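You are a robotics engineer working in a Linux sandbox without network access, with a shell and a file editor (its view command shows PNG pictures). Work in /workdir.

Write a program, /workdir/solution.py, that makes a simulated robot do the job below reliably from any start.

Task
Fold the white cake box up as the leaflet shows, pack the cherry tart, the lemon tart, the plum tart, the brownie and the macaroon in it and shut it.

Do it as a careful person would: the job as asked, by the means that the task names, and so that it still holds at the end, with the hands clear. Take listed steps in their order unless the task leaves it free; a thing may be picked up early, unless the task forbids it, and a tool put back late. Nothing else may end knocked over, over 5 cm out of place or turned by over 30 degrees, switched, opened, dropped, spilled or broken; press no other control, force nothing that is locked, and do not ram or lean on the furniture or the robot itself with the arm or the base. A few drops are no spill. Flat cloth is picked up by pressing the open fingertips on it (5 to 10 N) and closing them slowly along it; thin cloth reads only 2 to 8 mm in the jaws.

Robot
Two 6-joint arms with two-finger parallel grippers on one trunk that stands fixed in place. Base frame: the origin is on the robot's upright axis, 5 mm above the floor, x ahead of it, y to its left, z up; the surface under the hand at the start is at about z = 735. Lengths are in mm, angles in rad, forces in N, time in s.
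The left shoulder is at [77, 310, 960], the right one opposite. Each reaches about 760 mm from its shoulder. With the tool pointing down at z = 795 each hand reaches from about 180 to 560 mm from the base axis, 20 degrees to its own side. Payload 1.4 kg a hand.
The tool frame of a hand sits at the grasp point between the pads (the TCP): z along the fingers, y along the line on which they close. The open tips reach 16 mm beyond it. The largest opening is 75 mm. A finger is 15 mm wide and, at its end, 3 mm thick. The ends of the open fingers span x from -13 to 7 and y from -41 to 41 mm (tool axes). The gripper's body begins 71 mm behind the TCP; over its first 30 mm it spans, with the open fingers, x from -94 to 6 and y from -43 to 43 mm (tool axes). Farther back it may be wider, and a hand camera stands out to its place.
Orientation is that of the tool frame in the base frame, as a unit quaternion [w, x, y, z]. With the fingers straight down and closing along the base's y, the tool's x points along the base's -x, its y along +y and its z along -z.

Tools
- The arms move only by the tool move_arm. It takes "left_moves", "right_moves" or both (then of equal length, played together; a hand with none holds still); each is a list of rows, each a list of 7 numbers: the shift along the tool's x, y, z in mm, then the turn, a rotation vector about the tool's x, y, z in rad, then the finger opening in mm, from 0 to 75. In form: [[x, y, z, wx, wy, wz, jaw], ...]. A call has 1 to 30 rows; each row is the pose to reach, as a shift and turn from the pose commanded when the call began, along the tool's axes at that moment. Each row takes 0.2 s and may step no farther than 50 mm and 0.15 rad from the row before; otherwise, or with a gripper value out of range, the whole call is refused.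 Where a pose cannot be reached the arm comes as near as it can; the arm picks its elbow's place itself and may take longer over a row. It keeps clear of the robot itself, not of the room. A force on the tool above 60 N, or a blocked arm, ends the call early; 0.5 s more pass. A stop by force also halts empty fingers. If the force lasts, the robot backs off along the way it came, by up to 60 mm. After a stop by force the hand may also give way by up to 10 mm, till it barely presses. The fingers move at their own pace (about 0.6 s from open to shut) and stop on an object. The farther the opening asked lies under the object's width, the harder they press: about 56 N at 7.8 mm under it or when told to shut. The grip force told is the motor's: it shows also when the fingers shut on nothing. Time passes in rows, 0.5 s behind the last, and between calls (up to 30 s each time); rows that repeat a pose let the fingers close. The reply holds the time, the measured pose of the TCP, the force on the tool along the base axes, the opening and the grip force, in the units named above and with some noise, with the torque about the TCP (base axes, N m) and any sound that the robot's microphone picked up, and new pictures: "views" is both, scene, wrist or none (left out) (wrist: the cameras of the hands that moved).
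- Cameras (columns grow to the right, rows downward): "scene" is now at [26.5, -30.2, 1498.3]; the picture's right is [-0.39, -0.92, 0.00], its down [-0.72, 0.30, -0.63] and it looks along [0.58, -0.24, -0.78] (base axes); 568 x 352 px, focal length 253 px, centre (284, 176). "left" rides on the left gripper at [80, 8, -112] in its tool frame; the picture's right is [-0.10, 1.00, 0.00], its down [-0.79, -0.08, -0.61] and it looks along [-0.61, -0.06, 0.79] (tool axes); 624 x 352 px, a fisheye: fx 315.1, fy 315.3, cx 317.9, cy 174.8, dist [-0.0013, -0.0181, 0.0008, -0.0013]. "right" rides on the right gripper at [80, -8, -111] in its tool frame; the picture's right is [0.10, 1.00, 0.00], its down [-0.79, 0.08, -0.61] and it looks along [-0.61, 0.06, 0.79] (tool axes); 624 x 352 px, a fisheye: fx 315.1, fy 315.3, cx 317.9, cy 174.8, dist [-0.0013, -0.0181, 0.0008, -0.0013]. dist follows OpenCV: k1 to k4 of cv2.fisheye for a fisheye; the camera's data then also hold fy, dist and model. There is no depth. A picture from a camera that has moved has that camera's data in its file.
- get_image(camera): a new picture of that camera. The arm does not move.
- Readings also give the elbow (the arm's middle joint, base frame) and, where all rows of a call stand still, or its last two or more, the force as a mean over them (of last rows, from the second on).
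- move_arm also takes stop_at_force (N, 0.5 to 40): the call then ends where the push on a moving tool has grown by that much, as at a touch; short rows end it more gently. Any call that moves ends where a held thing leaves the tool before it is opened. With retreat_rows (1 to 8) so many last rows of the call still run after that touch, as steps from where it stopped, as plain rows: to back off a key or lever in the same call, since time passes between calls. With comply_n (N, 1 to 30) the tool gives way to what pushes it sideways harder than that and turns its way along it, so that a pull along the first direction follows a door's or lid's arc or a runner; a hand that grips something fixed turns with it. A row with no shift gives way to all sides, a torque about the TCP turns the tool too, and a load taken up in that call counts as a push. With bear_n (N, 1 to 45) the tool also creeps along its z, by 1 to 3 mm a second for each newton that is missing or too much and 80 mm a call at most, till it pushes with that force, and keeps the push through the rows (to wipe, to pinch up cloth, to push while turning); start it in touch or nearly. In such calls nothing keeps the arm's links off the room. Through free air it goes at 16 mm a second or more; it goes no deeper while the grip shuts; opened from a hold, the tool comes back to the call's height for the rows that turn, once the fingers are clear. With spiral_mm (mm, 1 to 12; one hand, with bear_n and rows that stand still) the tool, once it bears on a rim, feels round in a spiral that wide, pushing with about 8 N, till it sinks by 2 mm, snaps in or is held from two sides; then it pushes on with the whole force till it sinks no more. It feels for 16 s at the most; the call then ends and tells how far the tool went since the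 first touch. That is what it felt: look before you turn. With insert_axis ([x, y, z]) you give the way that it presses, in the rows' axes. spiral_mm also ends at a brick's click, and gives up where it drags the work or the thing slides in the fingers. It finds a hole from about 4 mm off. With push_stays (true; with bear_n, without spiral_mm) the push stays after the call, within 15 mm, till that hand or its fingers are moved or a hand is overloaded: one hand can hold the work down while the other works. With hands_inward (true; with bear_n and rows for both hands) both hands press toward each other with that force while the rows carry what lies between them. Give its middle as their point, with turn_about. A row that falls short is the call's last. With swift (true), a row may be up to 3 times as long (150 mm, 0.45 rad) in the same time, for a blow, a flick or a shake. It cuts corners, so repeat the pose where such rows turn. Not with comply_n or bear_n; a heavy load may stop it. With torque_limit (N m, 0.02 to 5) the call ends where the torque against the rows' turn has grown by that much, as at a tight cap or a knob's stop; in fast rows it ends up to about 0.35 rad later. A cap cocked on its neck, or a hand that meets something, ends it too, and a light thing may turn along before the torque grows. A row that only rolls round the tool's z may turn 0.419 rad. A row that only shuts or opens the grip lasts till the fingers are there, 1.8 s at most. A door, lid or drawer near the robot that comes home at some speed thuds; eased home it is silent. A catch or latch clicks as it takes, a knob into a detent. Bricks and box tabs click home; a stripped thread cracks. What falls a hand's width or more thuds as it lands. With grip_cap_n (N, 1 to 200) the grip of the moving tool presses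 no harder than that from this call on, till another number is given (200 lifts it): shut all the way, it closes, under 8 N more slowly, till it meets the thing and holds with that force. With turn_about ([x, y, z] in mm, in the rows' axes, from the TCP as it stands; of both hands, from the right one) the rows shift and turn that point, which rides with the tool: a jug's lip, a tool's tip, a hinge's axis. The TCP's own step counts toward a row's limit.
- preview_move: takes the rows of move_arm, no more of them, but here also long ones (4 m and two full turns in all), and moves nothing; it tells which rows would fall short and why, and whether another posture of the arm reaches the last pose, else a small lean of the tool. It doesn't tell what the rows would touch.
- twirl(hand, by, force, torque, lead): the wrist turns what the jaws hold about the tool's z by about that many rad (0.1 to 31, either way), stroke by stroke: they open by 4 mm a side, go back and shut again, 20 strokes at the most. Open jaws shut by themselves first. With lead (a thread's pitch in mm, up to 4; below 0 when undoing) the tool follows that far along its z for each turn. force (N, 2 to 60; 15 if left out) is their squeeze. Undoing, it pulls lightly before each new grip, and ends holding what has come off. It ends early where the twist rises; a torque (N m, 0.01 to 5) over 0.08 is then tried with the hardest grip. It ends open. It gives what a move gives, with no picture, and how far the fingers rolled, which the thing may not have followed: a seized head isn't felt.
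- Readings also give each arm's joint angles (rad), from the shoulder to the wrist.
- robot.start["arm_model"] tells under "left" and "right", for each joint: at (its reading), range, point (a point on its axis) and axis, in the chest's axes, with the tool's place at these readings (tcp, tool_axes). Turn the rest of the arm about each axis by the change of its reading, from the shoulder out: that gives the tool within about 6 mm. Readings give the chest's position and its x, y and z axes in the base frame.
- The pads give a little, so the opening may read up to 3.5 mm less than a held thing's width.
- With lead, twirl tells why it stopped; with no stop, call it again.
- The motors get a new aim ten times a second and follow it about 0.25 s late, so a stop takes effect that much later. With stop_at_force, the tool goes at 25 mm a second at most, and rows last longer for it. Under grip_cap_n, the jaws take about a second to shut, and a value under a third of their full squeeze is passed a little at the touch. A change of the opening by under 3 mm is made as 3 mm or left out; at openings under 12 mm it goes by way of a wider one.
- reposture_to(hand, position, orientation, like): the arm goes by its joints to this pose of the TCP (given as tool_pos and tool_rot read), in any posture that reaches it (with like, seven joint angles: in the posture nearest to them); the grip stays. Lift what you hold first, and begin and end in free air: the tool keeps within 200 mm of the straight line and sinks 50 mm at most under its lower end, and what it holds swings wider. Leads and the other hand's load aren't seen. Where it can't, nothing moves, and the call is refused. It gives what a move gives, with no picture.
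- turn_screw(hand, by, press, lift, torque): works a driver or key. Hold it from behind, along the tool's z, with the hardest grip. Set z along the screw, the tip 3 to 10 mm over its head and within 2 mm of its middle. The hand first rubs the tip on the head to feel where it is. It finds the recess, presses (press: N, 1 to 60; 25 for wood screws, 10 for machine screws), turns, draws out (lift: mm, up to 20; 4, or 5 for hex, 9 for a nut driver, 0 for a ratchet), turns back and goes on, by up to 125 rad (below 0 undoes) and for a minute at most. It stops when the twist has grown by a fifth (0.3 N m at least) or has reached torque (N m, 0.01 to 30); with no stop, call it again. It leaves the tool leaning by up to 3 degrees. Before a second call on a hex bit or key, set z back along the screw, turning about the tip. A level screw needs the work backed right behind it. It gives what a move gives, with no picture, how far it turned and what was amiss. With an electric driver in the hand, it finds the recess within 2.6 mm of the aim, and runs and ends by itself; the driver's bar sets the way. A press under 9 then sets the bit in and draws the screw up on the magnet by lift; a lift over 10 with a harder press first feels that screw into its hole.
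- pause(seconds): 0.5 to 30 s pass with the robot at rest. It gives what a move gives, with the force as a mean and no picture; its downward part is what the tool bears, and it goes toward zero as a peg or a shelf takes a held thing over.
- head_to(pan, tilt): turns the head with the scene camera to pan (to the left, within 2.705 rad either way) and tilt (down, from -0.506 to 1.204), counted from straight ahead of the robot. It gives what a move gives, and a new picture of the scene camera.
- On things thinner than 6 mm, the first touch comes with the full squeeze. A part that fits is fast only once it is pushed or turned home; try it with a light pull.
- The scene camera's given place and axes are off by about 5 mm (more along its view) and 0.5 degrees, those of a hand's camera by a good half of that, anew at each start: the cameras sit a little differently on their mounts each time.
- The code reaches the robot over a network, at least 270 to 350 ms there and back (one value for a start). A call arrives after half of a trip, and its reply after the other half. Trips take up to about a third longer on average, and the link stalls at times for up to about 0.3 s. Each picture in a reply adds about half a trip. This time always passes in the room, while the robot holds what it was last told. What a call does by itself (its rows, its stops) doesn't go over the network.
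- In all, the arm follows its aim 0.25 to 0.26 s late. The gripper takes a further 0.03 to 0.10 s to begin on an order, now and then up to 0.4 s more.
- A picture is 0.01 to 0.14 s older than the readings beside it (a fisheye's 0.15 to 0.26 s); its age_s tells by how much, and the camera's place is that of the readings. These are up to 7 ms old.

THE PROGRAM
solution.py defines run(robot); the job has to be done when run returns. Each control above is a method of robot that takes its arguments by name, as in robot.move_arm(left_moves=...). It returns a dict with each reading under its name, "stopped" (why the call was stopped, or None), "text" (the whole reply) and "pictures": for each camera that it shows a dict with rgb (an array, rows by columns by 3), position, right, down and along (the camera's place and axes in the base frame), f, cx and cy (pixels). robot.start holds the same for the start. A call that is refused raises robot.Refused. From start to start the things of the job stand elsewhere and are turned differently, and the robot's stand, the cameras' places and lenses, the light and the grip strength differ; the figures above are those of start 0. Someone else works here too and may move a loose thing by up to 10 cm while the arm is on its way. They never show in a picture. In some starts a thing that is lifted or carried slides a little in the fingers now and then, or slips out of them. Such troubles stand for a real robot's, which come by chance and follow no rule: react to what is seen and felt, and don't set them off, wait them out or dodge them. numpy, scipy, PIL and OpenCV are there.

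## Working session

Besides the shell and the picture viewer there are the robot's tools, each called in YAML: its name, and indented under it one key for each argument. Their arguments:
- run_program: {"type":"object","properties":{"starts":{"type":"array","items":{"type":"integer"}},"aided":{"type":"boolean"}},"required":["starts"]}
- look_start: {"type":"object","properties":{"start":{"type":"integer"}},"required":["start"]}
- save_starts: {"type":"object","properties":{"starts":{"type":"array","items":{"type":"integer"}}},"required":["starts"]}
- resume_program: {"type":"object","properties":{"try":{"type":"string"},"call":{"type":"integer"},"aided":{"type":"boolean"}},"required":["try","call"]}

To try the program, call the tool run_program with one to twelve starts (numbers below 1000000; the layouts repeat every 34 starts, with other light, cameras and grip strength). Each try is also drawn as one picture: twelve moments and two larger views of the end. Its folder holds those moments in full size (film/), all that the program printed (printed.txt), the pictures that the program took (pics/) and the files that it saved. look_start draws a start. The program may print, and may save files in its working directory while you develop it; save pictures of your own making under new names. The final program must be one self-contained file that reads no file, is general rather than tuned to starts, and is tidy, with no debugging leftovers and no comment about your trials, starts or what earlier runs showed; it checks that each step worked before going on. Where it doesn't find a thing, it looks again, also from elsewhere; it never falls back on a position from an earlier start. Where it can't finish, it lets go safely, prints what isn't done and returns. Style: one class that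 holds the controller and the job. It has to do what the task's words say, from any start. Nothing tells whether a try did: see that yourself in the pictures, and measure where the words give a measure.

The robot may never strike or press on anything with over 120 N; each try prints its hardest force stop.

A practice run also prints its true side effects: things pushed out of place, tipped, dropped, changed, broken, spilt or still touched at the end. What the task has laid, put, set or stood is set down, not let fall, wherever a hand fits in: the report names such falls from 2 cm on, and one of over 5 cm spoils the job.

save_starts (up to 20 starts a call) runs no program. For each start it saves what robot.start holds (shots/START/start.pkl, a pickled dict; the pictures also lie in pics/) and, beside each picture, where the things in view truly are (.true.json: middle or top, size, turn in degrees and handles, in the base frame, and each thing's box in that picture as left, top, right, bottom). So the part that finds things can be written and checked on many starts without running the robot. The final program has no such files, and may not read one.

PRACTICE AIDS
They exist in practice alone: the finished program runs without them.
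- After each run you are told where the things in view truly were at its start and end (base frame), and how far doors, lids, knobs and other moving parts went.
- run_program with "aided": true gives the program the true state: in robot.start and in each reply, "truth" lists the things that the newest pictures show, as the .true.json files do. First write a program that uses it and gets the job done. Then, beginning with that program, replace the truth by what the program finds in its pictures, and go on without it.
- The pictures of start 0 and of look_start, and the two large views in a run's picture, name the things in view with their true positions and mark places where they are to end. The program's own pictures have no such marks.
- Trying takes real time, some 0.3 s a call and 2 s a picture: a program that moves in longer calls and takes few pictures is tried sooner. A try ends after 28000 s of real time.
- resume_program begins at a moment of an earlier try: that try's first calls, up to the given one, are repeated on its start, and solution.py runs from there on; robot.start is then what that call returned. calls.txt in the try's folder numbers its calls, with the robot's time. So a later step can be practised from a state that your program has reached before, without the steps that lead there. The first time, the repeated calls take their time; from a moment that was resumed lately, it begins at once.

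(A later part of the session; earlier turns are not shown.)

```bash
cd /workdir && cat dev/p6_pack.py
```

```text
    # ------------------------------------------------------------------ finding the pastries

    def learn_white(self, view):
        """Notes the colour in which a camera shows the empty floor of the box."""
        floor = apply(self.box(), self.skin['floor'])[None, :, :2]
        rgb, shown = self.from_above(view, floor, self.x[2] + CARD)
        if shown.mean() > .3:
            self.white.setdefault(view[0], np.median(rgb[shown], 0))

    @staticmethod
    def mottling(brightness):
        """From 0 where a close picture is as smooth as the board to 1 where it is as mottled as the macaroon."""
        grain = np.abs(cv2.GaussianBlur(brightness, (0, 0), 1.3) - cv2.GaussianBlur(brightness, (0, 0), 2.6))
        grain = cv2.medianBlur(np.clip(4000 * grain, 0, 255).astype(np.uint8), 15)
        return np.interp(cv2.erode(grain, cv2.getStructuringElement(cv2.MORPH_ELLIPSE, (15, 15))), (28, 45), (0, 1))

    def looks(self, view, kind, light):
        """For each pixel its colour, and how much that is like a pastry's: from -1 to 1, and 0 behind a hand's own fingers."""
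        name, picture, _, mask = view
        red, green, blue = np.log((cv2.GaussianBlur(picture['rgb'].astype(np.float32), (0, 0), .7) + 8) / (self.white[name] + 8)).T
        colour = np.array([red - green, green - blue, (red + green + blue) / 3]).T - light
        odds = {each: (1 + (((colour - mean) / spread) ** 2).sum(2) / 12) ** -7.5 / np.prod(spread)
                for each, (mean, spread) in COLOURS.items()}
        own = odds[kind] + sum(odds[each] for each in IN_GLARE.get(kind, ())) / 2
        if kind == 'plum tart' and name != 'scene':
            own = own + odds['glaze']
        if kind == 'macaroon' and name != 'scene':
            own = own + self.mottling(colour[..., 2]) * (odds['board'] + odds['crust'])
        unseen = -1. * (name == 'scene')
        likeness = np.where(mask > 0, unseen, 2 * own / (sum(odds.values()) + .02) - 1)
        return np.dstack([colour, np.pad(likeness[1:-1, 1:-1], 1, constant_values=unseen)]).astype(np.float32)

    def spot(self, view, kind, places, expected=None, light=(0, 0, 0)):
        """How well a pastry shows at the best of the places (x, y, z, yaw), and that place made exact.

        A hand's picture tells the distance badly where it looks flatly, so there an expected place counts too.
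        """
        looks, camera = self.looks(view, kind, light), self.camera(*view[:2])

        def pixels(points):
            return project(view[1], apply(inverse(camera), points))

        def merits(spots, near):
            face = PASTRIES[kind].face @ about(UP, near[3]).T
            rim = face[ConvexHull(pixels(near[:3] + face), qhull_options='QJ').vertices]
            rim, middle = finer([*rim, rim[0]], 32 // len(rim) or 1)[1:], (rim.max(0) + rim.min(0)) / 2
            rings = np.array([sample(looks, pixels(spots[:, None] + middle + scale * (rim - middle)))
                              for scale in (.35, .7, .86, .95, 1.05, 1.14, 1.3, 1.6)])
            patch = (rings[:4, ..., 3] - rings[4:, ..., 3]).mean((0, 2)) / 2
            edge = np.linalg.norm((rings[3] - rings[4]) * [2, 2, 1, 0], axis=2)
            return patch * (.6 + .8 * (edge / (edge + .5)).mean(1))

        likeness = sample(cv2.blur(looks[..., 3], (5, 5)), pixels(places[None, :, :3] + PASTRIES[kind].face.mean(0)))[0]
        places = places[np.argsort(-likeness)[:1500]]
        best = places[merits(places[:, :3], np.median(places[:30], 0)).argmax()]
        sight = unit(best[:3] + 15 * UP - camera[:3, 3]) * (view[0] != 'scene')
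        level, shifts = best[2], np.array(list(product((0, -1, 1, -2, 2), repeat=3))) @ [[1, 0, 0], [0, 1, 0], 3 * sight]
        doubt = sight * [1, 1, 0] * np.interp(-sight[2], (.35, .6), (1 / 45, 0))
        for size in (3, 1.5, 1.5, .7):
            spots, trials = best[:3] + size * shifts, []
            for turn in range(-4, 5) if kind == 'brownie' else [0]:
                near = best + [0, 0, 0, 3.5 * size * turn]
                merit = merits(spots, near) - ((spots[:, 2] - level) / 30) ** 2
                weighed = merit if expected is None else merit - ((spots - expected[:3]) @ doubt) ** 2
                trials.append((weighed.max(), merit[weighed.argmax()], np.r_[spots[weighed.argmax()], near[3]]))
            _, merit, best = max(trials, key=lambda trial: trial[0])
        return merit, best

    def seek(self, view, kind, places, expected=None, enough=.22):
        """As spot, but a pastry that shows badly is also looked for as it would be in the sun."""
        found = [self.spot(view, kind, places, expected)]
        if found[0][0] < enough:
            found.append(self.spot(view, kind, places, expected, SUNLIGHT))
        return max(found, key=lambda each: each[0])

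    def contents(self):
        """Points all over the pastries that are in the box."""
        return apply(self.box(), np.vstack([np.zeros((0, 3)), *self.packed.values()]))

    @staticmethod
    def pastry_points(kind, place):
        return apply(pose(about(UP, place[3]), place[:3]), filled(PASTRIES[kind].body))

    def in_box(self, places):
        return np.all(np.abs((places[..., :2] - self.x[:2]) @ self.box()[:2, :2]) < PANELS['floor'][3][1], -1)

    def stowed(self, kind, place):
        """Whether a pastry lies where the lid's wings and flap will pass it. At the last try anywhere in the box has to do."""
        points = apply(inverse(self.box()), self.pastry_points(kind, place))
        return inside(UNDER_LID, points).all() or self.failures == TRIES - 1 and self.in_box(place)

    def note_pastry(self, kind, place):
        self.loose.pop(kind, None)
        if self.stowed(kind, place):
            self.packed[kind] = apply(inverse(self.box()), self.pastry_points(kind, place))
        else:
            self.loose[kind] = place

    def open_places(self):
        """Places on the table, on the board and in the box where no pastry is known to lie."""
        level = self.x[2] + np.where(self.in_box(GRID), CARD, BOARD * self.board)
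        places = np.dstack([GRID, level, 0 * level])[::2, ::2][self.table[::2, ::2] > 0]
        taken = np.vstack([self.contents(), *(self.pastry_points(*item) for item in self.loose.items())])
        return places[cdist(places[:, :2], taken[::3, :2]).min(1, initial=99) > 12]

    def find_pastries(self, view):
        """Looks all over the table for the pastries that are not yet known to be in the box."""
        self.loose = {}
        for kind in PASTRIES:
            if kind not in self.packed:
                merit, place = self.seek(view, kind, self.open_places())
                if merit > .17:
                    self.note_pastry(kind, place)

    def search(self, kind):
        """Looks for a pastry with a hand's camera, on the board and then in the box, where the head's word will not do.

        The fingers hide other places when they are shut than when they are open.
        """
        def look(jaw):
            reply, places = self.travel(hand, vantage, jaw, hold=4, views='wrist', grip=200), self.open_places()
            near = np.linalg.norm(places[:, :3] - middle, axis=1) < 220
            return self.seek(self.views(reply['pictures'])[0], kind, places[near], enough=.35)

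        doubted = self.loose.pop(kind, None)
        for hand, middle in zip(HANDS, (np.r_[GRID[self.board].mean(0), self.x[2]], self.x[:3])):
            with suppress(Trouble):
                self.call_up(hand)
                vantage = self.vantage(hand, middle, 260)
                merit, place = max(look(6.), look(75.), key=lambda found: found[0])
                if merit > .35:
                    return self.note_pastry(kind, place)
        if doubted is not None:
            self.note_pastry(kind, doubted)

    def find_near(self, hand, reply, kind, place):
        """Finds a pastry exactly in a hand's picture, close to where it should be."""
        places = np.array([[dx, dy, 0, 0] for dx, dy in product(range(-36, 37, 4), repeat=2)]) + place
        merit, found = self.seek(self.views({hand: reply['pictures'][hand]})[0], kind, places, place)
        if merit < .19 or np.linalg.norm(found[:2] - place[:2]) > 25:
            raise Trouble(f'the {kind} is not where it was')
        self.note_pastry(kind, found)

    # ------------------------------------------------------------------ packing

    @staticmethod
    def gripping(grasp, height, jaw):
        R = about(UP, grasp.heading) @ about([0, 1, 0], -grasp.pitch) @ np.diag([-1., 1, -1])
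        point = np.add(grasp[:3], [*polar(-grasp.short, grasp.heading), grasp.waist + grasp.pitch / 12 + height])
        return Way(pose(R, point) @ pose(p=5 * UP - TIP), float(jaw))

    def carrying(self, start, end, jaw):
        """Waypoints that take a held pastry up from one grasp and across to above another."""
        return [self.gripping(Grasp(*grasp)._replace(z=self.x[2] + CARRY), 0, jaw) for grasp in np.linspace(start, end, 7)]

    @staticmethod
    def grasps(hand, place, step, manner):
        """Grasps at a place (x, y, z, yaw), a step apart in heading; those that point away from the shoulder first."""
        out = place[:3] - SHOULDER[hand]
        natural = np.degrees(np.arctan2(out[1], out[0]))
        turns = np.arange(-180, 180, step) + (place[3] - natural) % step
        return [Grasp(*place[:3], natural + turn, *manner) for turn in sorted(turns, key=abs) if abs(turn) < 110]

    def grasp_room(self, hand, grasp, jaw, points, table):
        """The room for a hand at a pastry. Little has to do, and at a pinch the hand may graze what lies about."""
        ways = [self.gripping(grasp, height, jaw) for height in (0, 25, 55)]
        least = min(apply(ways[0].pose, np.vstack(BODY))[:, 2].min() - table, *(self.ease(hand, way) for way in ways))
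        for way in ways:
            if least > -5:
                least = min(least, self.clearance(hand, way, points, PARKED[OTHER[hand]]))
        return 1 + (3.5 if least > 0 else .2) * least

    def berth(self, hand, kind):
        """The next free place in the box: the corners, from the one farthest from the hand's shoulder, then the middle."""
        berths = apply(self.box(), np.insert(np.multiply(BERTHS, (.9 if kind == 'brownie' else 1., 1)), 2, CARD, 1))
        berths[:4] = berths[np.argsort(-np.linalg.norm(berths[:4] - SHOULDER[hand], axis=1))]
        return berths[cdist(berths[:, :2], self.contents()[:, :2]).min(1, initial=27).argmax()]

    def pack_stances(self, kind, hands=HANDS, shift=np.zeros(3)):
        """The hand, its grasp of a pastry where that lies, and its grasp where it sets it down in the box.

        The shift tells how far from where the head saw them the things round the pastry lie for the hand.
        A hand that leans far sees the pastry badly, so that counts as too little room if moving the box could spare it.
        """
        if kind not in self.loose or self.stowed(kind, self.loose[kind]):
            return AMPLE, None
        place, width, chosen, upright = self.loose[kind], PASTRIES[kind].width, {}, []
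        board = np.insert(GRID[self.board & (np.linalg.norm(GRID + shift[:2] - place[:2], axis=2) > 60)][::5], 2, self.x[2] + BOARD, 1)
        points = np.vstack([self.scenery['standing'], self.box_points(), self.contents(), board,
                            *(self.pastry_points(*item) for item in self.loose.items() if item[0] != kind)])
        points = points[points[:, 2] > self.x[2] + 6]

        def room(option):
            hand, (pitch, short) = option
            manner = pitch, short, PASTRIES[kind].waist
            least, start = self.roomiest(self.grasps(hand, place, 90 if kind == 'brownie' else 15, manner),
                                         lambda grasp: self.grasp_room(hand, grasp, width + 24, points + shift, self.x[2] + shift[2]))
            if least < 0:
                return least

            def end_room(end):
                own = self.grasp_room(hand, end, width + 12, points, self.x[2])
                return own if own < 0 else min(own, 3.5 * self.room(hand, self.carrying(start, end, width), points))

            own, end = self.roomiest(self.grasps(hand, np.r_[self.berth(hand, kind), 0], 15, (min(pitch, 48), *manner[1:])), end_room)
            chosen[option] = (hand, start, end)
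            upright.append(pitch < 50 and least > 3 * ENOUGH)
            return min(least, own, ENOUGH - 1 if pitch > 50 and any(upright) else own)

        hands = sorted(hands, key=lambda hand: np.linalg.norm(place[:3] - SHOULDER[hand]))
        least, option = self.roomiest([*product(hands, product((25, 35, 15, 44, 5), [0])),
                                       *product(hands, [(52, 0), (59, 0), (59, 6), (59, 11)])], room)
        return least, chosen.get(option)

    def set_jaws(self, hand, jaw, rows, grip=2.5):
        """Moves the jaws with a light grip while the arm stands still."""
        way = self.goal[hand] = self.goal[hand]._replace(jaw=float(jaw))
        if self.call('move_arm', grip_cap_n=grip, **{hand + '_moves': [[0.] * 6 + [way.jaw]] * rows})['stopped']:
            self.note_halt()
            self.move(**{hand: [way]})

    def holds(self, hand, force=.4):
        """Whether a pastry keeps the jaws from shutting, or presses back on them."""
        return self.reading[hand + '_gripper_width'] > 18 and (not self.goal[hand].jaw or self.reading[hand + '_grasp_force'] > force)

    def close_on(self, hand, kind, way):
        """Brings the open jaws exactly to a waypoint round a pastry, and shuts them till they just hold it.

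        Jaws that shut in one go overshoot or stop short, so they close step by step. As they make
        no small moves, each step goes by way of a wider opening.
        """
        aim = way.pose
        for _ in range(3):
            self.move(**{hand: [way._replace(pose=aim)]}, speed=80, hold=1)
            error = gap(self.tool(hand), way.pose)[:3]
            if np.linalg.norm(error) < 1.6:
                break
            aim = pose(p=np.clip(.8 * error, -4, 4)) @ aim
            if self.solve(hand, aim) is None:
                break
        deepest, step, force = (9, .4, 1.5) if PASTRIES[kind].brittle else (15, .9, 2.2)
        for jaw in PASTRIES[kind].width - np.arange(-.5, deepest, step):
            self.set_jaws(hand, jaw + 4.5, 2)
            self.set_jaws(hand, jaw, 4)
            if self.holds(hand, force):
                break
        if not self.holds(hand):
            raise Trouble(f'the jaws did not close on the {kind}')

    def take(self, kind):
        """Looks at a pastry with one hand, from ever closer, and grips it. Returns the hand and the grasps, as pack_stances does."""
        hands, seen = HANDS, self.loose[kind][:3].copy()
        for looks in range(6):
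            room, choice = self.pack_stances(kind, hands, self.loose[kind][:3] - seen)
            if room < 0 or choice is None:
                raise Trouble(f'no hand gets at the {kind}')
            hand, start, _ = choice
            at = partial(self.gripping, start, jaw=PASTRIES[kind].width + 24)
            hands, above = [hand], at(max(30 if looks else 50, start.pitch))
            off = np.linalg.norm(gap(self.goal[hand].pose, above.pose) * [1, 1, 1, 40, 40, 40])
            if looks > 1 and off < 6 * looks:
                self.move(**{hand: [above]}, speed=80)
                self.close_on(hand, kind, at(0))
                return choice
            self.calibrate(hand)
            self.park(OTHER[hand])
            reply = self.move(**{hand: [above] if off < 45 else self.route(hand, above.pose, above.jaw)}, hold=2, views='wrist')
            self.find_near(hand, reply, kind, np.r_[self.loose[kind][:2], seen[2], self.loose[kind][3]])
        raise Trouble(f'the {kind} keeps moving')

    def set_down(self, hand, kind, grasp):
        at, jaw = partial(self.gripping, grasp), self.goal[hand].jaw
        self.move(**{hand: [self.carrying(grasp, grasp, jaw)[0], at(10, jaw), at(-2, jaw)._replace(speed=25)]}, speed=80, hold=1)
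        jaw = PASTRIES[kind].width + 12
        return self.move(**{hand: [at(0, jaw)] * 6 + [at(40, jaw), at(52, 70)]}, speed=80, hold=2, views='wrist')

    def pack(self, kind, _):
        """Takes a pastry from wherever it lies now and sets it down in the box."""
        self.park(*HANDS)
        reply = self.call('get_image', camera='scene')
        self.see(reply)
        self.find_pastries(self.views(reply['pictures'])[0])
        if kind not in self.packed and (kind not in self.loose or self.failures > 1):
            self.search(kind)
        if kind in self.loose:
            hand, start, end = self.take(kind)
            berth, across = apply(inverse(self.box()), end[:3]), self.carrying(start, end, self.goal[hand].jaw)
            reply = self.move(**{hand: across}, speed=110, hold=2, views='both')
            if not self.holds(hand):
                raise Trouble(f'the {kind} slipped out of the jaws')
            try:
                self.see(reply)
                if np.linalg.norm(apply(self.box(), berth) - end[:3]) > 25:
                    raise Trouble('the box has moved')
            except Trouble:
                self.move(**{hand: across[::-1]}, speed=110)
                self.set_down(hand, kind, start)
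                raise
            end = Grasp(*apply(self.box(), berth), *end[3:])
            self.find_near(hand, self.set_down(hand, kind, end), kind, np.array(end[:4]))
        if kind not in self.packed:
            raise Trouble(f'the {kind} is not seen well inside the box')
```

```bash
cd /workdir && grep -n "def close_on" -A32 dev/final_2.py; cat dev/ed.py; cat dev/p8_job.py; cat dev/sm.sh; cat dev/nt.sh; cat dev/fk.sh; ls -d runs/* 2>/dev/null | tail -5; ls
```

```text
2075:    def close_on(self, hand, kind, way):
2076-        """Brings the open jaws exactly to a waypoint round a pastry, and shuts them till they just hold it.
2077-
2078-        Jaws that shut in one go overshoot, so they close on a brittle pastry step by step. As they make
2079-        no small moves, each step goes by way of a wider opening.
2080-        """
2081-        aim = way.pose
2082-        for _ in range(3):
2083-            self.move(**{hand: [way._replace(pose=aim)]}, speed=80, hold=1)
2084-            error = gap(self.tool(hand), way.pose)[:3]
2085-            if np.linalg.norm(error) < 1.6:
2086-                break
2087-            aim = pose(p=np.clip(.8 * error, -4, 4)) @ aim
2088-            if self.solve(hand, aim) is None:
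2089-                break
2090-        if PASTRIES[kind].brittle:
2091-            for jaw in PASTRIES[kind].width - np.arange(-.5, 9, .4):
2092-                self.set_jaws(hand, jaw + 4.5, 2)
2093-                self.set_jaws(hand, jaw, 4)
2094-                if self.holds(hand, 1.5):
2095-                    break
2096-        else:
2097-            self.set_jaws(hand, 0, 10, 1 + .3 * self.failures)
2098-        if not self.holds(hand):
2099-            raise Trouble(f'the jaws did not close on the {kind}')
2100-
2101-    def take(self, kind):
2102-        """Looks at a pastry with one hand, from ever closer, and grips it. Returns the hand and the grasps, as pack_stances does."""
2103-        hands, seen = HANDS, self.loose[kind][:3].copy()
2104-        for looks in range(6):
2105-            room, choice = self.pack_stances(kind, hands, self.loose[kind][:3] - seen)
2106-            if room < 0 or choice is None:
2107-                raise Trouble(f'no hand gets at the {kind}')
def sub(p,a,b):
    t=open(p).read(); assert t.count(a)==1,(p,a,t.count(a)); open(p,'w').write(t.replace(a,b))

    # ------------------------------------------------------------------ the job

    def steps(self):
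        def flap(what, name):
            return Step(what, [name], partial(self.flap_stance, name), partial(self.fold_flap, name))

        def ear(what, name):
            return Step(f'fold the {what} ear in', [PANELS[name][0], name], partial(self.ear_stances, name), partial(self.fold_ear, name))

        def side(what, pick):
            return Step(what, ['sideR', 'sideL'], partial(self.side_stance, pick), lambda choice: self.fold_flap(*choice))

        return [side('fold one side up', max), side('fold the other side up', min),
                ear('right back', 'bearR'), ear('left back', 'bearL'), ear('right front', 'fearR'), ear('left front', 'fearL'),
                flap('crease the top of the front wall', 'top'), flap('fold the front wall up', 'front'),
                Step('roll the inner wall over and lock its tabs', ['front', 'inner'], self.roll_stances, self.double_wall),
                flap('fold the right wing in', 'wingR'), flap('fold the left wing in', 'wingL'), flap('fold the flap in', 'flap'),
                Step('fold the back wall up', ['back'], self.raise_stances, self.raise_back),
                Step('bring the box to where it can be shut', [], self.shut_stances, lambda _: None),
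                *(Step(f'pack the {kind}', [], partial(self.pack_stances, kind), partial(self.pack, kind)) for kind in PASTRIES),
                Step('shut the lid', ['back', 'lid', 'flap'], self.shut_stances, self.shut)]

    def let_go(self):
        """Takes both hands off the work and parks them. Returns those that could not be parked."""
        hands = sorted(HANDS, key=lambda each: np.linalg.norm(self.goal[each].push[:3]))
        for hand in hands * 3:
            if hand in hands:
                with suppress(Trouble, self.robot.Refused):
                    self.lift_off(hand)
                    hands.remove(hand)
        return hands

    def look_again(self, creases):
        """Finds how the box is after a failure: from the head while no arm hides it, then from one hand after the other."""
        with suppress(Trouble):
            reply = self.call('get_image', camera='scene')
            self.see(reply, *creases)
            if self.lid_level(30) and self.pastries_show(reply):
                self.loosen(40, 8, back=(47, 8), lid=(30, 10))
                self.see(reply, *creases, highest=70)
        for hand in sorted(self.calibrated or ['right'], reverse=self.failures % 2):
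            with suppress(Trouble):
                return self.see(self.travel(hand, self.vantage(hand, self.x[:3], 290), 75., hold=2, views='both'), *creases)
            self.park(hand)
        raise Trouble('the box is not seen as it should be')

    def attempt(self, steps):
        """Does the first of the steps, with further tries if it fails. Tells whether it is done."""
        for self.failures in range(TRIES):
            try:
                if self.failures:
                    self.look_again(steps[0].creases)
                steps[0].do(self.make_room(steps))
                return True
            except (Trouble, self.robot.Refused) as trouble:
                self.failed(steps[0].what, trouble)
        return False

    def failed(self, what, trouble):
        print(f'A try to {what} failed: {trouble}.')
        self.let_go()

    def work(self):
        try:
            self.survey()
        except (Trouble, self.robot.Refused) as trouble:
            print(f'Nothing is done: {trouble}.')
        else:
            try:
                self.draw_board()
            except (Trouble, self.robot.Refused) as trouble:
                self.failed('draw the board nearer', trouble)
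            steps = self.steps()
            while steps and self.attempt(steps):
                steps.pop(0)
            print(f'Not done: {", ".join(step.what for step in steps)}.' if steps else 'The box is folded, packed and shut.')
        for hand in self.let_go():
            print(f'The {hand} hand could not be parked.')
#!/bin/bash
# sm.sh RUN : failures and stops of each start
for d in /workdir/runs/$1_start*; do echo "== ${d##*/}: slides $(grep -c 'SLIDE\|DRAG' $d/notes.txt)"; grep -E 'FAIL|EXC|END|!!' $d/notes.txt | grep -v 'held thing left' | sed 's/  */ /g' | cut -c1-${W:-170} | head -${N:-12}; cat $d/printed.txt | tail -1 | cut -c1-100; done
#!/bin/bash
# compact notes: nt.sh RUN_START [from] [to]
r=${1%_*}; n=${1#*_}
sed -E 's/ ?ERR top [0-9\/]+ ERR inner [0-9\/]+//; s/ ?ERR box\[[^]]*\] -?[0-9.]+ t0//; s/  +/ /g; s/\[ /[/g' /workdir/runs/${r}_start$n/notes.txt | grep -vE '^ ?[0-9]+ see 0\.(7[2-9]|[89][0-9]) *$' | awk -v a=${2:-0} -v b=${3:-9999} '$1>=a && $1<=b' | cut -c1-${W:-170}
#!/bin/bash
# compact fake runs, two at a time
cd /workdir; export OMP_NUM_THREADS=1 OPENBLAS_NUM_THREADS=1
printf '%s\n' "$@" | xargs -P2 -I{} sh -c 'python3 dev/fake.py {} > /tmp/fk_{}.txt 2>&1'
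for n in "$@"; do echo "== $n: $(grep -E 'SLIDE|BOARD|EXC|FAIL|END|Error|DRAG' /tmp/fk_$n.txt | sed 's/  */ /g' | tr '\n' ';' | cut -c1-${W:-420})"; done
runs/189_start184
runs/190_start173
runs/190_start174
runs/190_start178
runs/190_start192
dev
pics
runs
shots
solution.py
start0
```

```bash
cd /workdir && cat dev/p4_fold.py
```

```text
    # ------------------------------------------------------------------ placing fingers at a crease

    def crease(self, name, along=0.):
        """A frame on the underside of a panel's crease: x along it, y away from the parent, z up from the parent."""
        parent, point, away, _ = PANELS[name]
        R = np.array([[away[1], -away[0], 0], [*away, 0], UP]).T
        return self.box() @ self.panel_poses()[parent] @ pose(R, [*point, 0]) @ pose(p=[along, 0, 0])

    def swung(self, name, angle):
        """The motion that swings a panel up about its crease."""
        return self.crease(name) @ pose(about([1, 0, 0], angle)) @ inverse(self.crease(name))

    @staticmethod
    def fingertip(frame, stance, point, tilt, jaw, force=(0, 0), offset=0.):
        """The end of the fingers at a point (out, up) from a crease, exerting a force (out, up) there.

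        The jaws close across the crease, and the tilt raises the outer finger. The offset tells how far
        outward from the middle of the jaws the point lies.
        """
        R = about([1, 0, 0], tilt)
        point, force = np.array([stance.along, *point]), frame[:3, 1:3] @ force
        M = (frame @ pose(R @ about([0, 1, 0], -stance.flip * stance.pitch), point + .1 * abs(stance.pitch) * R[:, 2])
             @ pose(np.diag([-stance.flip, stance.flip, -1.]), [0, -offset, 0]) @ pose(p=-TIP))
        return Way(M, float(np.clip(jaw, 0, 75)), np.r_[force, np.cross(apply(frame, point) - M[:3, 3], force)])

    def astride(self, frame, stance, inset, tilt, jaw, height=0., press=0., share=0., shove=0.):
        """The inner fingertip on the card inside a crease, the outer one beyond it, where it bears a share of the press."""
        way = self.fingertip(frame, stance, (-inset - 2.5, CARD + height), tilt, jaw, (-shove, -press), -jaw / 2 - 2.5)
        return way._replace(push=way.push - np.r_[0, 0, 0, share * press * jaw * frame[:3, 0]])

    @staticmethod
    def stances(hands, alongs, pitches):
        """All stances of these kinds, those from early in each list first."""
        stances = [Stance(*kind) for kind in product(hands, (1, -1), alongs, pitches)]
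        return sorted(stances, key=lambda s: 3 * hands.index(s.hand) + .7 * alongs.index(s.along) + 2 * pitches.index(s.pitch))

    def hover(self, hand, make, *changed, views='both'):
        """Brings a hand to the waypoint that make() gives and looks, till the box and the named creases are seen to have stayed."""
        for _ in range(4):
            way = make()
            self.see(self.travel(hand, way.pose, way.jaw, hold=2, views=views, grip=200), *changed)
            if np.linalg.norm(gap(way.pose, make().pose) * [1, 1, .3, 100, 100, 100]) < 15:
                return
        raise Trouble('the box keeps moving')

    # ------------------------------------------------------------------ bending a flap against a braced finger

    def profile(self, name):
        """Length and angle of a flap out to the corner that a finger takes; how far out and up the flap reaches."""
        poses = self.panel_poses()
        to_crease = inverse(self.crease(name)) @ self.box()
        chain = {'top': ('top', 'inner'), 'front': ('front', 'top', 'inner')}.get(name, (name,))
        ends = [apply(to_crease @ poses[part], [*(np.add(PANELS[part][1], LENGTH[part] * np.array(PANELS[part][2]))), CARD / 2])
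                for part in chain]
        y, z = ends[int(name == 'top' or name == 'front' and self.angle(name) < FLAT)][1:] - [0, CARD / 2]
        return np.hypot(y, z), np.degrees(np.arctan2(z, y)), max(0., *(end[1] for end in ends)), max(end[2] for end in ends)

    @staticmethod
    def stroke(length, inset, start, target):
        """Tilts, jaw openings and flap angles of a stroke.

        The hand first rolls the flap up without sliding on its edge; if the flap is then steep enough
        to slide, the jaws close on to the target.
        """
        def edge(angle, tilt):
            """The opening at which the outer finger touches the flap, and how far up the finger its edge lies."""
            root = polar(CARD / 2, angle - 90 - tilt) + polar(inset + 2.5, -tilt) + polar(CARD / 2, -90 - tilt)
            end = root + polar(length, angle - tilt)
            at_tip = root[0] + (end[0] - root[0]) * np.clip(-root[1] / (end[1] - root[1] + 1e-9), 0, 1)
            return max(end[0], at_tip if angle > 90 else 0) - 2.5, end[1]

        first = -np.degrees(np.arctan2(CARD, length + inset + 6)) if start < FLAT else 0.
        path, angle, grip = [], start, edge(start, first)[1]
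        for tilt in np.linspace(first, TILT, 9):
            while angle < min(target, 88 + tilt) and edge(angle + .5, tilt)[1] <= grip:
                angle += .5
            path.append((tilt, edge(angle, tilt)[0], angle))
        if angle > STEEP:
            path += [(TILT, edge(step, TILT)[0], step) for step in np.linspace(angle, target, int(abs(target - angle) / 9) + 2)[1:]]
        return path

    def flap_stance(self, name, alongs=None):
        frame, points = self.crease(name), self.obstacles(box=False)

        def room(stance):
            at = partial(self.astride, frame, stance, 36)
            ways = [self.astride(frame, stance, 22, HEEL, 75, press=PRESS, share=.5), at(TILT, 18, press=PRESS),
                    at(TILT, 60, press=PRESS), at(0, 75, 90 if name == 'front' else 75)]
            least = self.room(stance.hand, ways, points)
            return least + 12 * (least > 8 and not stance.pitch)

        alongs = alongs or {'side': (0, -25, 25, -50, 50), 'wing': (0, -25, 25), 'flap': (0, -25, 25)}.get(name[:4], (0,))
        return self.roomiest(self.stances(('right', 'left'), alongs, (0, 12, 22)), room)

    def side_stance(self, pick):
        """Of the sides still to be folded, the one that pick (max or min) takes by its room."""
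        names = sorted(('sideR', 'sideL'), key=self.angle)
        plans = {name: self.flap_stance(name) for name in names[:1 + int(self.angle(names[1]) < 74)]}
        name = pick(sorted(plans, reverse=True), key=lambda each: min(plans[each][0], AMPLE))
        return plans[name][0], (name, plans[name][1])

    def level_on(self, hand, at, axis):
        """Rolls a pressing hand from its outer fingertip towards the inner one. Returns the tilt at which both bear."""
        most = -np.inf
        for tilt in np.arange(HEEL, 1.5, .7):
            moment = axis @ self.move(**{hand: [at(tilt)]})[hand + '_moment']
            most = max(most, moment)
            if moment < most - .6:
                return tilt - .35
        return HEEL + 1 if most < 0 else -2.

    def approach(self, name, stance, target):
        """Brings a hand over a flap. Returns the stroke to make and the maker of its waypoints."""
        def plan():
            length, start, extent, height = self.profile(name)
            inset = min(48. if name == 'front' else 36., 68 - extent)
            at = partial(self.astride, self.crease(name), stance, inset)
            return at(0, 75, max(height + 20, 58)), self.stroke(length, inset, max(0., start), target + start - self.angle(name)), at

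        off = np.linalg.norm(gap(self.goal[stance.hand].pose, plan()[0].pose) * [1, 1, .3, 100, 100, 100])
        if off > 25 or stance.hand in self.adrift:
            self.hover(stance.hand, lambda: plan()[0])
        return plan()

    def prise(self, name, stance, misses):
        """Lifts a flat flap by friction on its edge, with the outer fingertip starting on the table. Returns as bend does.

        The top of the front wall is pinched gently, or the crease next to it would bend in its stead.
        """
        def bearable(press):
            way = at(HEEL, 75, press=press, share=.5)
            return self.off_trunk(hand, way) > 2 and (press <= PRESS + 6 or self.give(hand, self.joints(hand), way.push)[1] < .19)

        above, ((_, width, start), *path), at = self.approach(name, stance, 90)
        hand, gentle, spare = stance.hand, name == 'top', at.args[2] - 10
        pinch, gentle_pinch, most, shove = PRISES[misses]
        press = next((press for press in np.arange(most - 6 * gentle, PRESS, -3) if bearable(press)), PRESS)
        pressing, shove = partial(at, jaw=75, press=press, share=.5), shove - 3 * self.slippery
        self.move(**{hand: [above, at(HEEL, 75, 10), at(HEEL, 75, 2)._replace(speed=30), pressing(HEEL)]}, speed=100)
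        first = self.level_on(hand, pressing, self.crease(name)[:3, 0])
        ways = [pressing(first + 6.5 * part, share=.5 - .2 * part, shove=shove * min(6 * part, 1))._replace(jaw=width - spare)
                for part in np.linspace(-.25, 1, 21).clip(0) ** 1.5]
        path = [point for point in path if first + 7 < point[0] and (gentle or abs(stance.along) > 90 or point[0] < 17)]
        ways += [pressing(tilt, jaw=jaw, share=.35 * (1 - tilt / TILT), shove=shove)._replace(jaw=jaw - spare) for tilt, jaw, _ in path]
        self.move(**{hand: ways}, speed=20, grip=gentle_pinch if gentle else pinch)
        return path[-1][2] - start + self.angle(name), at

    def bend(self, name, stance, target):
        """One stroke on a flap that stands off the table; it stays held. Returns the angle planned and the maker of the waypoints."""
        above, ((_, width, start), *path), at = self.approach(name, stance, target)
        _, last_jaw, last_angle = path[-1]
        reached, low = last_angle - start + self.angle(name), name not in ('front', 'top') and start < 20
        through, spare = reached > target - 3, 9 + 9 * low
        ways = [above._replace(speed=100), at(0, 75, 11)._replace(speed=100), at(0, 75, -1)._replace(speed=30), at(0, 75, press=PRESS),
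                *[at(0, width, press=PRESS)._replace(jaw=width - spare)] * 5]
        for tilt, jaw, angle in path:
            pinch = jaw - spare * (angle < last_angle - 5 or not through)
            way = at(tilt, jaw, press=PRESS, shove=-1.5 * self.slippery)
            ways.append(way._replace(jaw=float(np.clip(pinch, last_jaw * through, 75))))
        self.move(**{stance.hand: ways}, speed=45 - 15 * low, hold=8 if through else 1, grip=8 if name == 'top' else 13 + 2 * low)
        return reached, at

    def unbend(self, hand, at, height):
        """Lets a bent flap go, rises and takes pictures."""
        jaw, tilt = self.reading[hand + '_gripper_width'], np.degrees(np.linalg.norm(gap(at(0, 75).pose, self.goal[hand].pose)[3:]))
        ways = [at(tilt - 4, min(jaw + 15, 75), press=PRESS), at(tilt / 2, min(max(jaw + 15, 65), 75), press=PRESS / 2),
                at(0, 75, press=8), at(0, 75, 3), at(0, 75, height)]
        return self.move(**{hand: ways}, speed=90, hold=2, grip=200, views='both')

    def stroke_flap(self, name, stance, misses):
        """Prises a flap up or bends it on, lets it go and sees where it rests. Once the card has slid, strokes hold it back."""
        before = self.angle(name)
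        if name != 'front' and before < FLAT + 9 * (misses > 0):
            reached, at = self.prise(name, stance, misses)
        else:
            reached, at = self.bend(name, stance, FOLDS[name.rstrip('RL')][0])
        drift = gap(self.tool(stance.hand), self.goal[stance.hand].pose)[:3] @ self.crease(name)[:3, 1]
        self.slippery |= drift > 20 and not misses
        reply = self.unbend(stance.hand, at, 90 if name == 'front' else 65)
        ears = [NAMES[index] for index in self.carried(name)[1:]] if abs(stance.along) > 90 else []
        self.loosen(**{name: (max(before, SET * (min(reached, 150) - FLEX)), 8)})
        self.see(reply, name, *ears, highest=self.angle(name) + 16)

    def coax(self, name):
        """Lifts a flap on whose edge the fingers slip: by tipping the box or, where that will not do for a side, by an ear."""
        self.stubborn |= name != 'top'
        if not name.startswith('side') or self.angle(HANDLES[name][0]) > 70 and not self.failures % 2:
            return self.tip_box(name, self.room_for(self.tip_stances, name))
        for misses in (1, 1, 2):
            if self.angle(name) < FLAT:
                stance = self.room_for(self.flap_stance, name, (108, -104) if name == 'sideR' else (-108, 104))
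                self.call_up(stance.hand)
                self.stroke_flap(name, stance._replace(along=stance.along + 5 * stance.flip * (stance.pitch > 0)), misses)

    def fold_flap(self, name, stance):
        """Strokes a flap till it is seen to rest steeply enough. The stance is chosen anew when the box has slid."""
        _, wanted, enough = FOLDS[name.rstrip('RL')]
        misses, coaxings, place = 0, 2 * (name in HANDLES and self.failures != 2), self.x[PLACE]
        self.call_up(stance.hand)
        for _ in range(18):
            before = self.angle(name)
            if before >= (enough if misses else wanted) or misses == len(PRISES):
                break
            if coaxings and before < 5 and (misses > 1 or self.stubborn):
                self.coax(name)
                stance, coaxings = None, coaxings - 1
            else:
                if not stance or np.linalg.norm((self.x[PLACE] - place) * [1, 1, 150]) > 25:
                    stance, place = self.room_for(self.flap_stance, name), self.x[PLACE]
                    self.call_up(stance.hand)
                self.stroke_flap(name, stance, misses)
            misses = (misses + 1) * (self.angle(name) < before + 2)
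        if self.angle(name) < enough:
            raise Trouble('a flap springs back too far')

    # ------------------------------------------------------------------ holding the card down

    def holding(self, hold, height=0., press=0.):
        """Both fingertips on the card, or at a height above it."""
        frame = self.box() @ pose(about(UP, hold.heading), [hold.u, hold.v, CARD])
        return self.fingertip(frame, Stance(hold.hand, -1, 0, hold.pitch), (0, height), 0, hold.jaw, (0, -press))

    def hold_room(self, hold, points, other, apart=0.):
        """The room for a hold while the other hand is at a waypoint; the hands are to keep so far apart besides."""
        held = self.holding(hold, 0, PRESS)
        least = self.room(hold.hand, [held], points, other) if self.ease(hold.hand, self.holding(hold, 65)) > 0 else -1
        if least > 0:
            least = min(least, cdist(self.arm_points(hold.hand, held)[0], self.arm_points(OTHER[hold.hand], other)[0]).min() - apart)
        return least

    def hold_down(self, hold, press=PRESS):
        at = partial(self.holding, hold)
        self.hover(hold.hand, lambda: at(65))
        self.move(**{hold.hand: [at(65), at(6), at(-1)._replace(speed=30), at(0, press)]}, speed=100, hold=1)

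    def lift_off(self, hand):
        """Stops pressing, opens the jaws if they grip, and parks the hand."""
        way, width = self.goal[hand], self.reading[hand + '_gripper_width']
        jaw = min(width + 18, 75.) if width > 3 else way.jaw
        if way.push.any() or jaw > way.jaw + 3:
            self.move(**{hand: [way._replace(jaw=jaw), way._replace(jaw=jaw, push=way.push / 6), Way(way.pose, jaw)]}, hold=1)
< truncated lines 243-313 >
...25)
        path = finer([(-out, out + 12, end + ahead - LENGTH[name]), (2 - flare, 10 + flare, end), (16, 10 + flare, end - 6),
                      (28, 10 + flare, end - 21), (33, 9 + flare, 5), (28, 4, -18), (pinch, 1.5, -28)], 3)
        away = finer([path[-1], (30, 2, -24), (52, 2, -20)], 3)
        return (at(*path[0], 62), [at(*point) for point in path],
                [at(*point) for point in away] + [at(52, 16, -20), at(52, 16, -20, 62), at(37, 38, 5 - 25 * stance.flip * sense, 75)])

    def ear_stances(self, name):
        """A stance at the ear for one hand, and a hold on the card for the other."""
        points, ways, holds = self.obstacles(box=False), {}, {}
        aside = -45 * np.sign(PANELS[name][1][0])
        places = {'left': (-60, -115) if name.startswith('bear') else (-162,),
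                  'right': (190,) if name.startswith('bear') else (60, 115)}
        for hand, heading in zip(HANDS, (-90, 90)):
            options = [Hold(hand, u, v, heading + turn, pitch)
                       for pitch, u, v, turn in product((38, 25), (0, aside), places[hand], (0, -30, 30)) if v > -160 or not turn]
            holds[OTHER[hand]] = options
        alone, chosen = {}, {}

        def hold_room(stance, hold):
            held = self.holding(hold, 0, PRESS)
            if hold not in alone:
                alone[hold] = self.room(hold.hand, [held, self.holding(hold, 65)], points)
            return min(alone[hold], self.room(stance.hand, ways[stance], points, held) - 8) if alone[hold] > 0 else alone[hold]

        def room(stance):
            above, sweep, away = self.ear_ways(name, stance)
            ways[stance] = [away[-3], away[-1], *sweep[::6], above]
            least = self.room(stance.hand, ways[stance], points)
            if least > 0:
                least, chosen[stance] = self.roomiest(holds[stance.hand], partial(hold_room, stance))
            return least

        least, stance = self.roomiest(self.stances(('right', 'left'), [0], (20, 30, 10)), room)
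        return least, (chosen.get(stance), stance)

    def fold_ear(self, name, choice):
        hold, stance = choice
        hand, enough = stance.hand, 85 if name.startswith('bear') else 66
        for each in HANDS:
            self.calibrate(each)
        self.park(hand)
        self.hold_down(hold)
        for _ in range(3):
            if self.angle(name) < enough:
                self.hover(hand, lambda: self.ear_ways(name, stance)[0], name)
                above, sweep, away = self.ear_ways(name, stance)
                self.move(**{hand: [above] + sweep}, speed=60, hold=5, grip=10)
                reply = self.move(**{hand: away}, speed=80, hold=2, grip=200, views='both')
                self.loosen(**{name: (enough + 8, 8)})
                self.see(reply, name, PANELS[name][0], name)
        if self.angle(name) < enough:
            raise Trouble('an ear springs back too far')
        self.park(hand)
        self.lift_off(hold.hand)

    # ------------------------------------------------------------------ the front wall

    def roll_ways(self, stance):
        """With the outer fingertip braced at the front wall's foot, the inner one levels the inner wall and rolls it over."""
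        frame = self.crease('front')

        def at(lean, jaw, foot=(4, 0), force=(0, 0)):
            return self.fingertip(frame, stance, foot, -lean, jaw, force, jaw / 2 + 2.5)

        path = finer([(62, 60), (51, 57), (42, 60), (35, 54), (30, 47), (26, 39), (21, 29.5)], 3)
        level = [at(*path[0], (32, 8)), at(*path[0], (8, 1)), at(*path[0], force=(-5, -8)),
                 *(at(*point, force=(-9, -13)) for point in path[:7]), at(*path[6], force=(-8, -20))]
        return at(56, 60, (62, 40)), level, [at(*point, force=(-5, -30)) for point in path[6:]]

    def upright(self, stance):
        """The room and the stance for the same hand when it stands upright over the front wall, which may give way."""
        return self.roomiest([stance._replace(pitch=stance.pitch + more) for more in (0, 8, 16, 24)], lambda option: min(
            self.ease(stance.hand, self.fingertip(self.crease('front'), option, point, 0, 40)) for point in ((-14, 8), (-4, 70))))

    def roll_stances(self):
        """Stances of the hand that holds the front wall up and of the one that rolls the inner wall over.

        Where the holder's fingers widen towards a side wall, it has to lean well away from that.
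        """
        frame, points = self.crease('front'), self.obstacles(box=False)

        def room(pair):
            holder, roller = pair
            at = partial(self.astride, frame, holder, 34)
            held = at(TILT + 4, 52, press=PRESS)
            least = self.room(holder.hand, [held, at(0, 75, press=PRESS), at(0, 75, 90)], points)
            if least < 0:
                return least
            above, level, roll = self.roll_ways(roller)
            return min(least, self.room(roller.hand, [above, *level[:2], *roll[::5]], points, held), self.upright(roller)[0])

        return self.roomiest([(holder, roller) for roller in self.stances(['left'], (45, -45), (0, 12, 24))
                              for holder in self.stances(['right'], [-50 * np.sign(roller.along)], (12, 22, 8))
                              if holder.pitch > 8 or holder.flip * holder.along < 0], room)

    def level_inner_wall(self, holder, roller):
        """Brings the rolling hand on to the wall that the other holds up. The box gives way a little, as both hands feel."""
        above = self.roll_ways(roller)[0]
        self.see(self.travel(roller.hand, above.pose, above.jaw, hold=2, views='both'), 'top')
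        above, level, _ = self.roll_ways(roller)
        pivot = apply(self.tool(holder.hand), TIP)
        self.move(**{roller.hand: [above] + level}, speed=60, hold=1)
        shift = apply(self.tool(holder.hand), TIP) - pivot
        tips = apply(self.tool(roller.hand), TIP + np.outer([-.5, .5], [0, level[-1].jaw, 0])) - shift
        turn = min(0., apply(inverse(self.crease('front')), tips)[:, 1].max()) / (roller.along - holder.along)
        self.x[PLACE] = *(pivot + shift + rotation(turn * UP) @ (self.x[:3] - pivot))[:2], self.x[5] + turn

    def roll_down(self, holder, roller):
        """One hand holds the front wall up while the other rolls the inner wall down over the ears, and stays there."""
        hand = roller.hand
        self.park(hand)
        _, held = self.bend('front', holder, FOLDS['front'][0])
        self.loosen(front=(81, 3), fearR=(93, 6), fearL=(93, 6))
        self.level_inner_wall(holder, roller); rep(self,'left','front',*WATCH)
        _, level, roll = self.roll_ways(roller)
        held = partial(self.astride, self.crease('front'), *held.args[1:])
        back, jaw = partial(self.astride, self.crease('front'), holder, 48), self.goal[holder.hand].jaw + 4
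        ways = [held(TILT, jaw, press=PRESS), held(TILT, jaw, press=3), held(TILT - 2, jaw, 2), back(20, 69, 2),
                back(20, 69, press=PRESS), back(TILT, 60, press=PRESS)]
        self.move(**{holder.hand: ways}, speed=50, hold=2, grip=10); rep(self,'left','front',*WATCH)
        for _ in range(3):
            try:
                self.move(**{hand: roll}, speed=45, hold=3, grip=40); rep(self,'left','front',*WATCH)
            except Trouble:  # The jolt of the wall snapping over can halt the arms.
                self.move(**{hand: roll[-1:], holder.hand: ways[-1:]}, speed=45, hold=3); rep(self,'left','front',*WATCH)
            if self.reading[hand + '_gripper_width'] < roll[-1].jaw + 3.5:
                break
            undo = [way._replace(push=way.push / 5) for way in roll[-1:] * 3 + roll[::-2]]
            self.move(**{hand: undo + level[-2:]}, speed=45, hold=3); rep(self,'left','front',*WATCH)
        else:
            self.move(**{hand: level[::-1]}, speed=60)
            raise Trouble('the inner wall does not roll over')
        self.hold_middle(holder, roller)

    def hold_middle(self, holder, roller):
        """The holding hand lets the front wall go and holds the floor down in its middle, out of the other hand's way."""
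        back, clear, middle = (partial(self.astride, self.crease('front'), holder, inset, TILT, jaw)
                               for inset, jaw in ((48, 75), (90, 75), (95, 20)))
        ways = [*[back(press=PRESS)] * 3, back(press=6), back(4), back(20), clear(24), middle(22),
                middle(-1)._replace(speed=40), middle(press=14)]
        rolled = self.goal[roller.hand]
        self.move(**{roller.hand: [rolled._replace(push=rolled.push / 3)], holder.hand: ways}, speed=80); rep(self,'left','front',*WATCH)
        self.loosen(**LOCKED)

    def squeeze_home(self, stance):
        """The jaws squeeze and rock the double wall till its tabs are over their slots, then ease off and let them sink in.

        The fingertips stay well above the floor, or the inner one would get caught in a slot.
        """
        def at(height, tilt, jaw, press=0., out=-3.4):
            return self.fingertip(frame, stance, (out, height), tilt, jaw, (0, -press))

        hand, frame = stance.hand, self.crease('front')
        for height in range(16, 46, 5):
            self.move(**{hand: [at(height, -2, 32, out=-12)]}, speed=70, hold=1); rep(self,'left','front',*WATCH)
            if apply(inverse(frame) @ self.tool(hand), TIP)[2] > 13:
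                break
        for _ in range(4):
            self.move(**{hand: [at(15, -2, 0)]}, speed=70, hold=6, grip=200); rep(self,'left','front',*WATCH)
            for _ in range(3):
                if self.reading[hand + '_gripper_width'] > 9.5:
                    rocking = ((-7, 5), (-7, 5), (0, 15), (10, 20), (10, 20), (10, 20), (0, 5))
                    ways = [at(15, tilt, 0, press) for tilt, press in rocking]
                    ways = [way for way in ways if self.solve(hand, way.pose, leeway=.1) is not None]
                    with suppress(Trouble):  # Rocking part of the way helps too.
                        self.move(**{hand: ways or [at(15, -2, 0)]}, speed=45, hold=1); rep(self,'left','front',*WATCH)
            for jaw, press in ((0, 3), (13, 0)):
                self.move(**{hand: [at(14, 1, 0, press), at(14, 1, jaw, press)]}, hold=4, grip=1); rep(self,'left','front',*WATCH)
            if self.clicks > 1:
                break
        ways = [*[at(14, 0, 13)] * 2, *[at(14, 0, 75)] * 5, at(70, 0, 75)]
        self.see(self.move(**{hand: ways}, speed=80, hold=2, grip=9, views='both'), 'front', 'inner'); rep(self,'left','front',*WATCH)

    def press_home(self):
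        """Both open fingertips press on the top of the double wall, over its tabs, if a hand has room for that."""
        def room(option):
            return self.room(option.hand, [self.holding(option, 42, 15), self.holding(option, 75)], points)

        points = self.obstacles(box=False)
        least, hold = self.roomiest([Hold(hand, 0, -80, heading, pitch)
                                     for pitch, hand, heading in product((0, 12, 24), HANDS, (90, -90))], room)
        if least > 0:
            self.park(OTHER[hold.hand])
            self.hover(hold.hand, lambda: self.holding(hold, 75))
            ways = [self.holding(hold, 75)]
            for v in (-79, -83, -75):
                at = partial(self.holding, hold._replace(v=v))
                ways += [at(52), at(42)._replace(speed=30), *[at(42, 17)] * 4, at(42), at(55)]
            self.move(**{hold.hand: ways + ways[:1]}, speed=80); rep(self,hold.hand,'front',*WATCH)

    def double_wall(self, pair):
        """Rolls the inner wall down, if it is not, and locks its tabs in the floor."""
        def over(height):
            return self.fingertip(self.crease('front'), stance, (-12, height), 0, 50)

        holder, roller = pair
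        stance = self.upright(roller)[1]
        if self.clicks < 2:
            if self.angle('front') + self.angle('top') + self.angle('inner') > 245:
                self.park(holder.hand)
                self.hover(roller.hand, lambda: over(70))
                self.move(**{roller.hand: [over(70), over(16)]}, speed=80)
            else:
                self.roll_down(holder, roller)
            self.squeeze_home(self.upright(roller)[1] or stance)
            self.park(roller.hand)
            self.lift_off(holder.hand)
        if self.clicks or self.angle('front') > 80:
            self.press_home()
        if self.clicks < 2:
            raise Trouble('the tabs did not click home')
        self.loosen(**LOCKED)
        self.rims = self.rim_points(locked=True)

    # ------------------------------------------------------------------ the back wall

    def raise_ways(self, wing, stance):
        """A hand takes the lid by a wing, swings it up about the back crease, lets it back to where it rests and leaves."""
        def at(angle, lift=0., jaw=0., height=11.):
            frame = self.swung('back', max(0., angle - self.angle('back'))) @ self.crease(wing)
            return self.fingertip(frame, stance, (0, height), 0, jaw, (0, lift))

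        swing = finer([(0, 0), (12, 7), (28, 7), (56, 4), (85, 4), (85, 4), (60, 2), (35, 0)], 3)
        return [at(0, 0, 40, 62), at(0, 0, 40), *[at(0)] * 8], [at(*point) for point in swing], [*[at(35, 0, 36)] * 4, at(35, 0, 36, 70)]

    def raise_stances(self):
        """A hold on the floor for the left hand, and a wing with a stance at it for the right one."""
        points, chosen = self.obstacles(box=False), {}

        def room(option):
            take, swing, leave = self.raise_ways(*option)
            least = self.room('right', [take[0], *swing[::6], leave[-1]], points)
            if least > 0:
                aside = -30 * np.sign(PANELS[option[0]][1][0])
                holds = [Hold('left', aside, v, heading, pitch) for v in (40, 25) for pitch in (30, 38) for heading in (-90, -75, -60, -120)]
                own, chosen[option] = self.roomiest(holds, lambda hold: self.hold_room(hold, points, swing[12]))
                least = min(least, own)
            return least

        options = [(wing, Stance('right', -side, along * side, -backward))
                   for backward, along in product((33, 24), (9, 30)) for wing, side in (('wingR', 1), ('wingL', -1))]
        least, option = self.roomiest(options, room)
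        return least, (chosen.get(option), option)

    def raise_back(self, choice):
        hold, option = choice
        self.park('right')
        self.hold_down(hold)
        self.hover('right', lambda: self.raise_ways(*option)[0][0])
        take, swing, leave = self.raise_ways(*option)
        self.move(right=take + swing, speed=60, grip=30)
        reply = self.move(right=leave, speed=80, hold=2, grip=200, views='both')
        self.loosen(back=(35, 8))
        self.see(reply, 'back')
        if self.angle('back') + self.angle('lid') < 27:
            raise Trouble('the back wall did not come up')
        self.park('right')
        self.lift_off('left')
```

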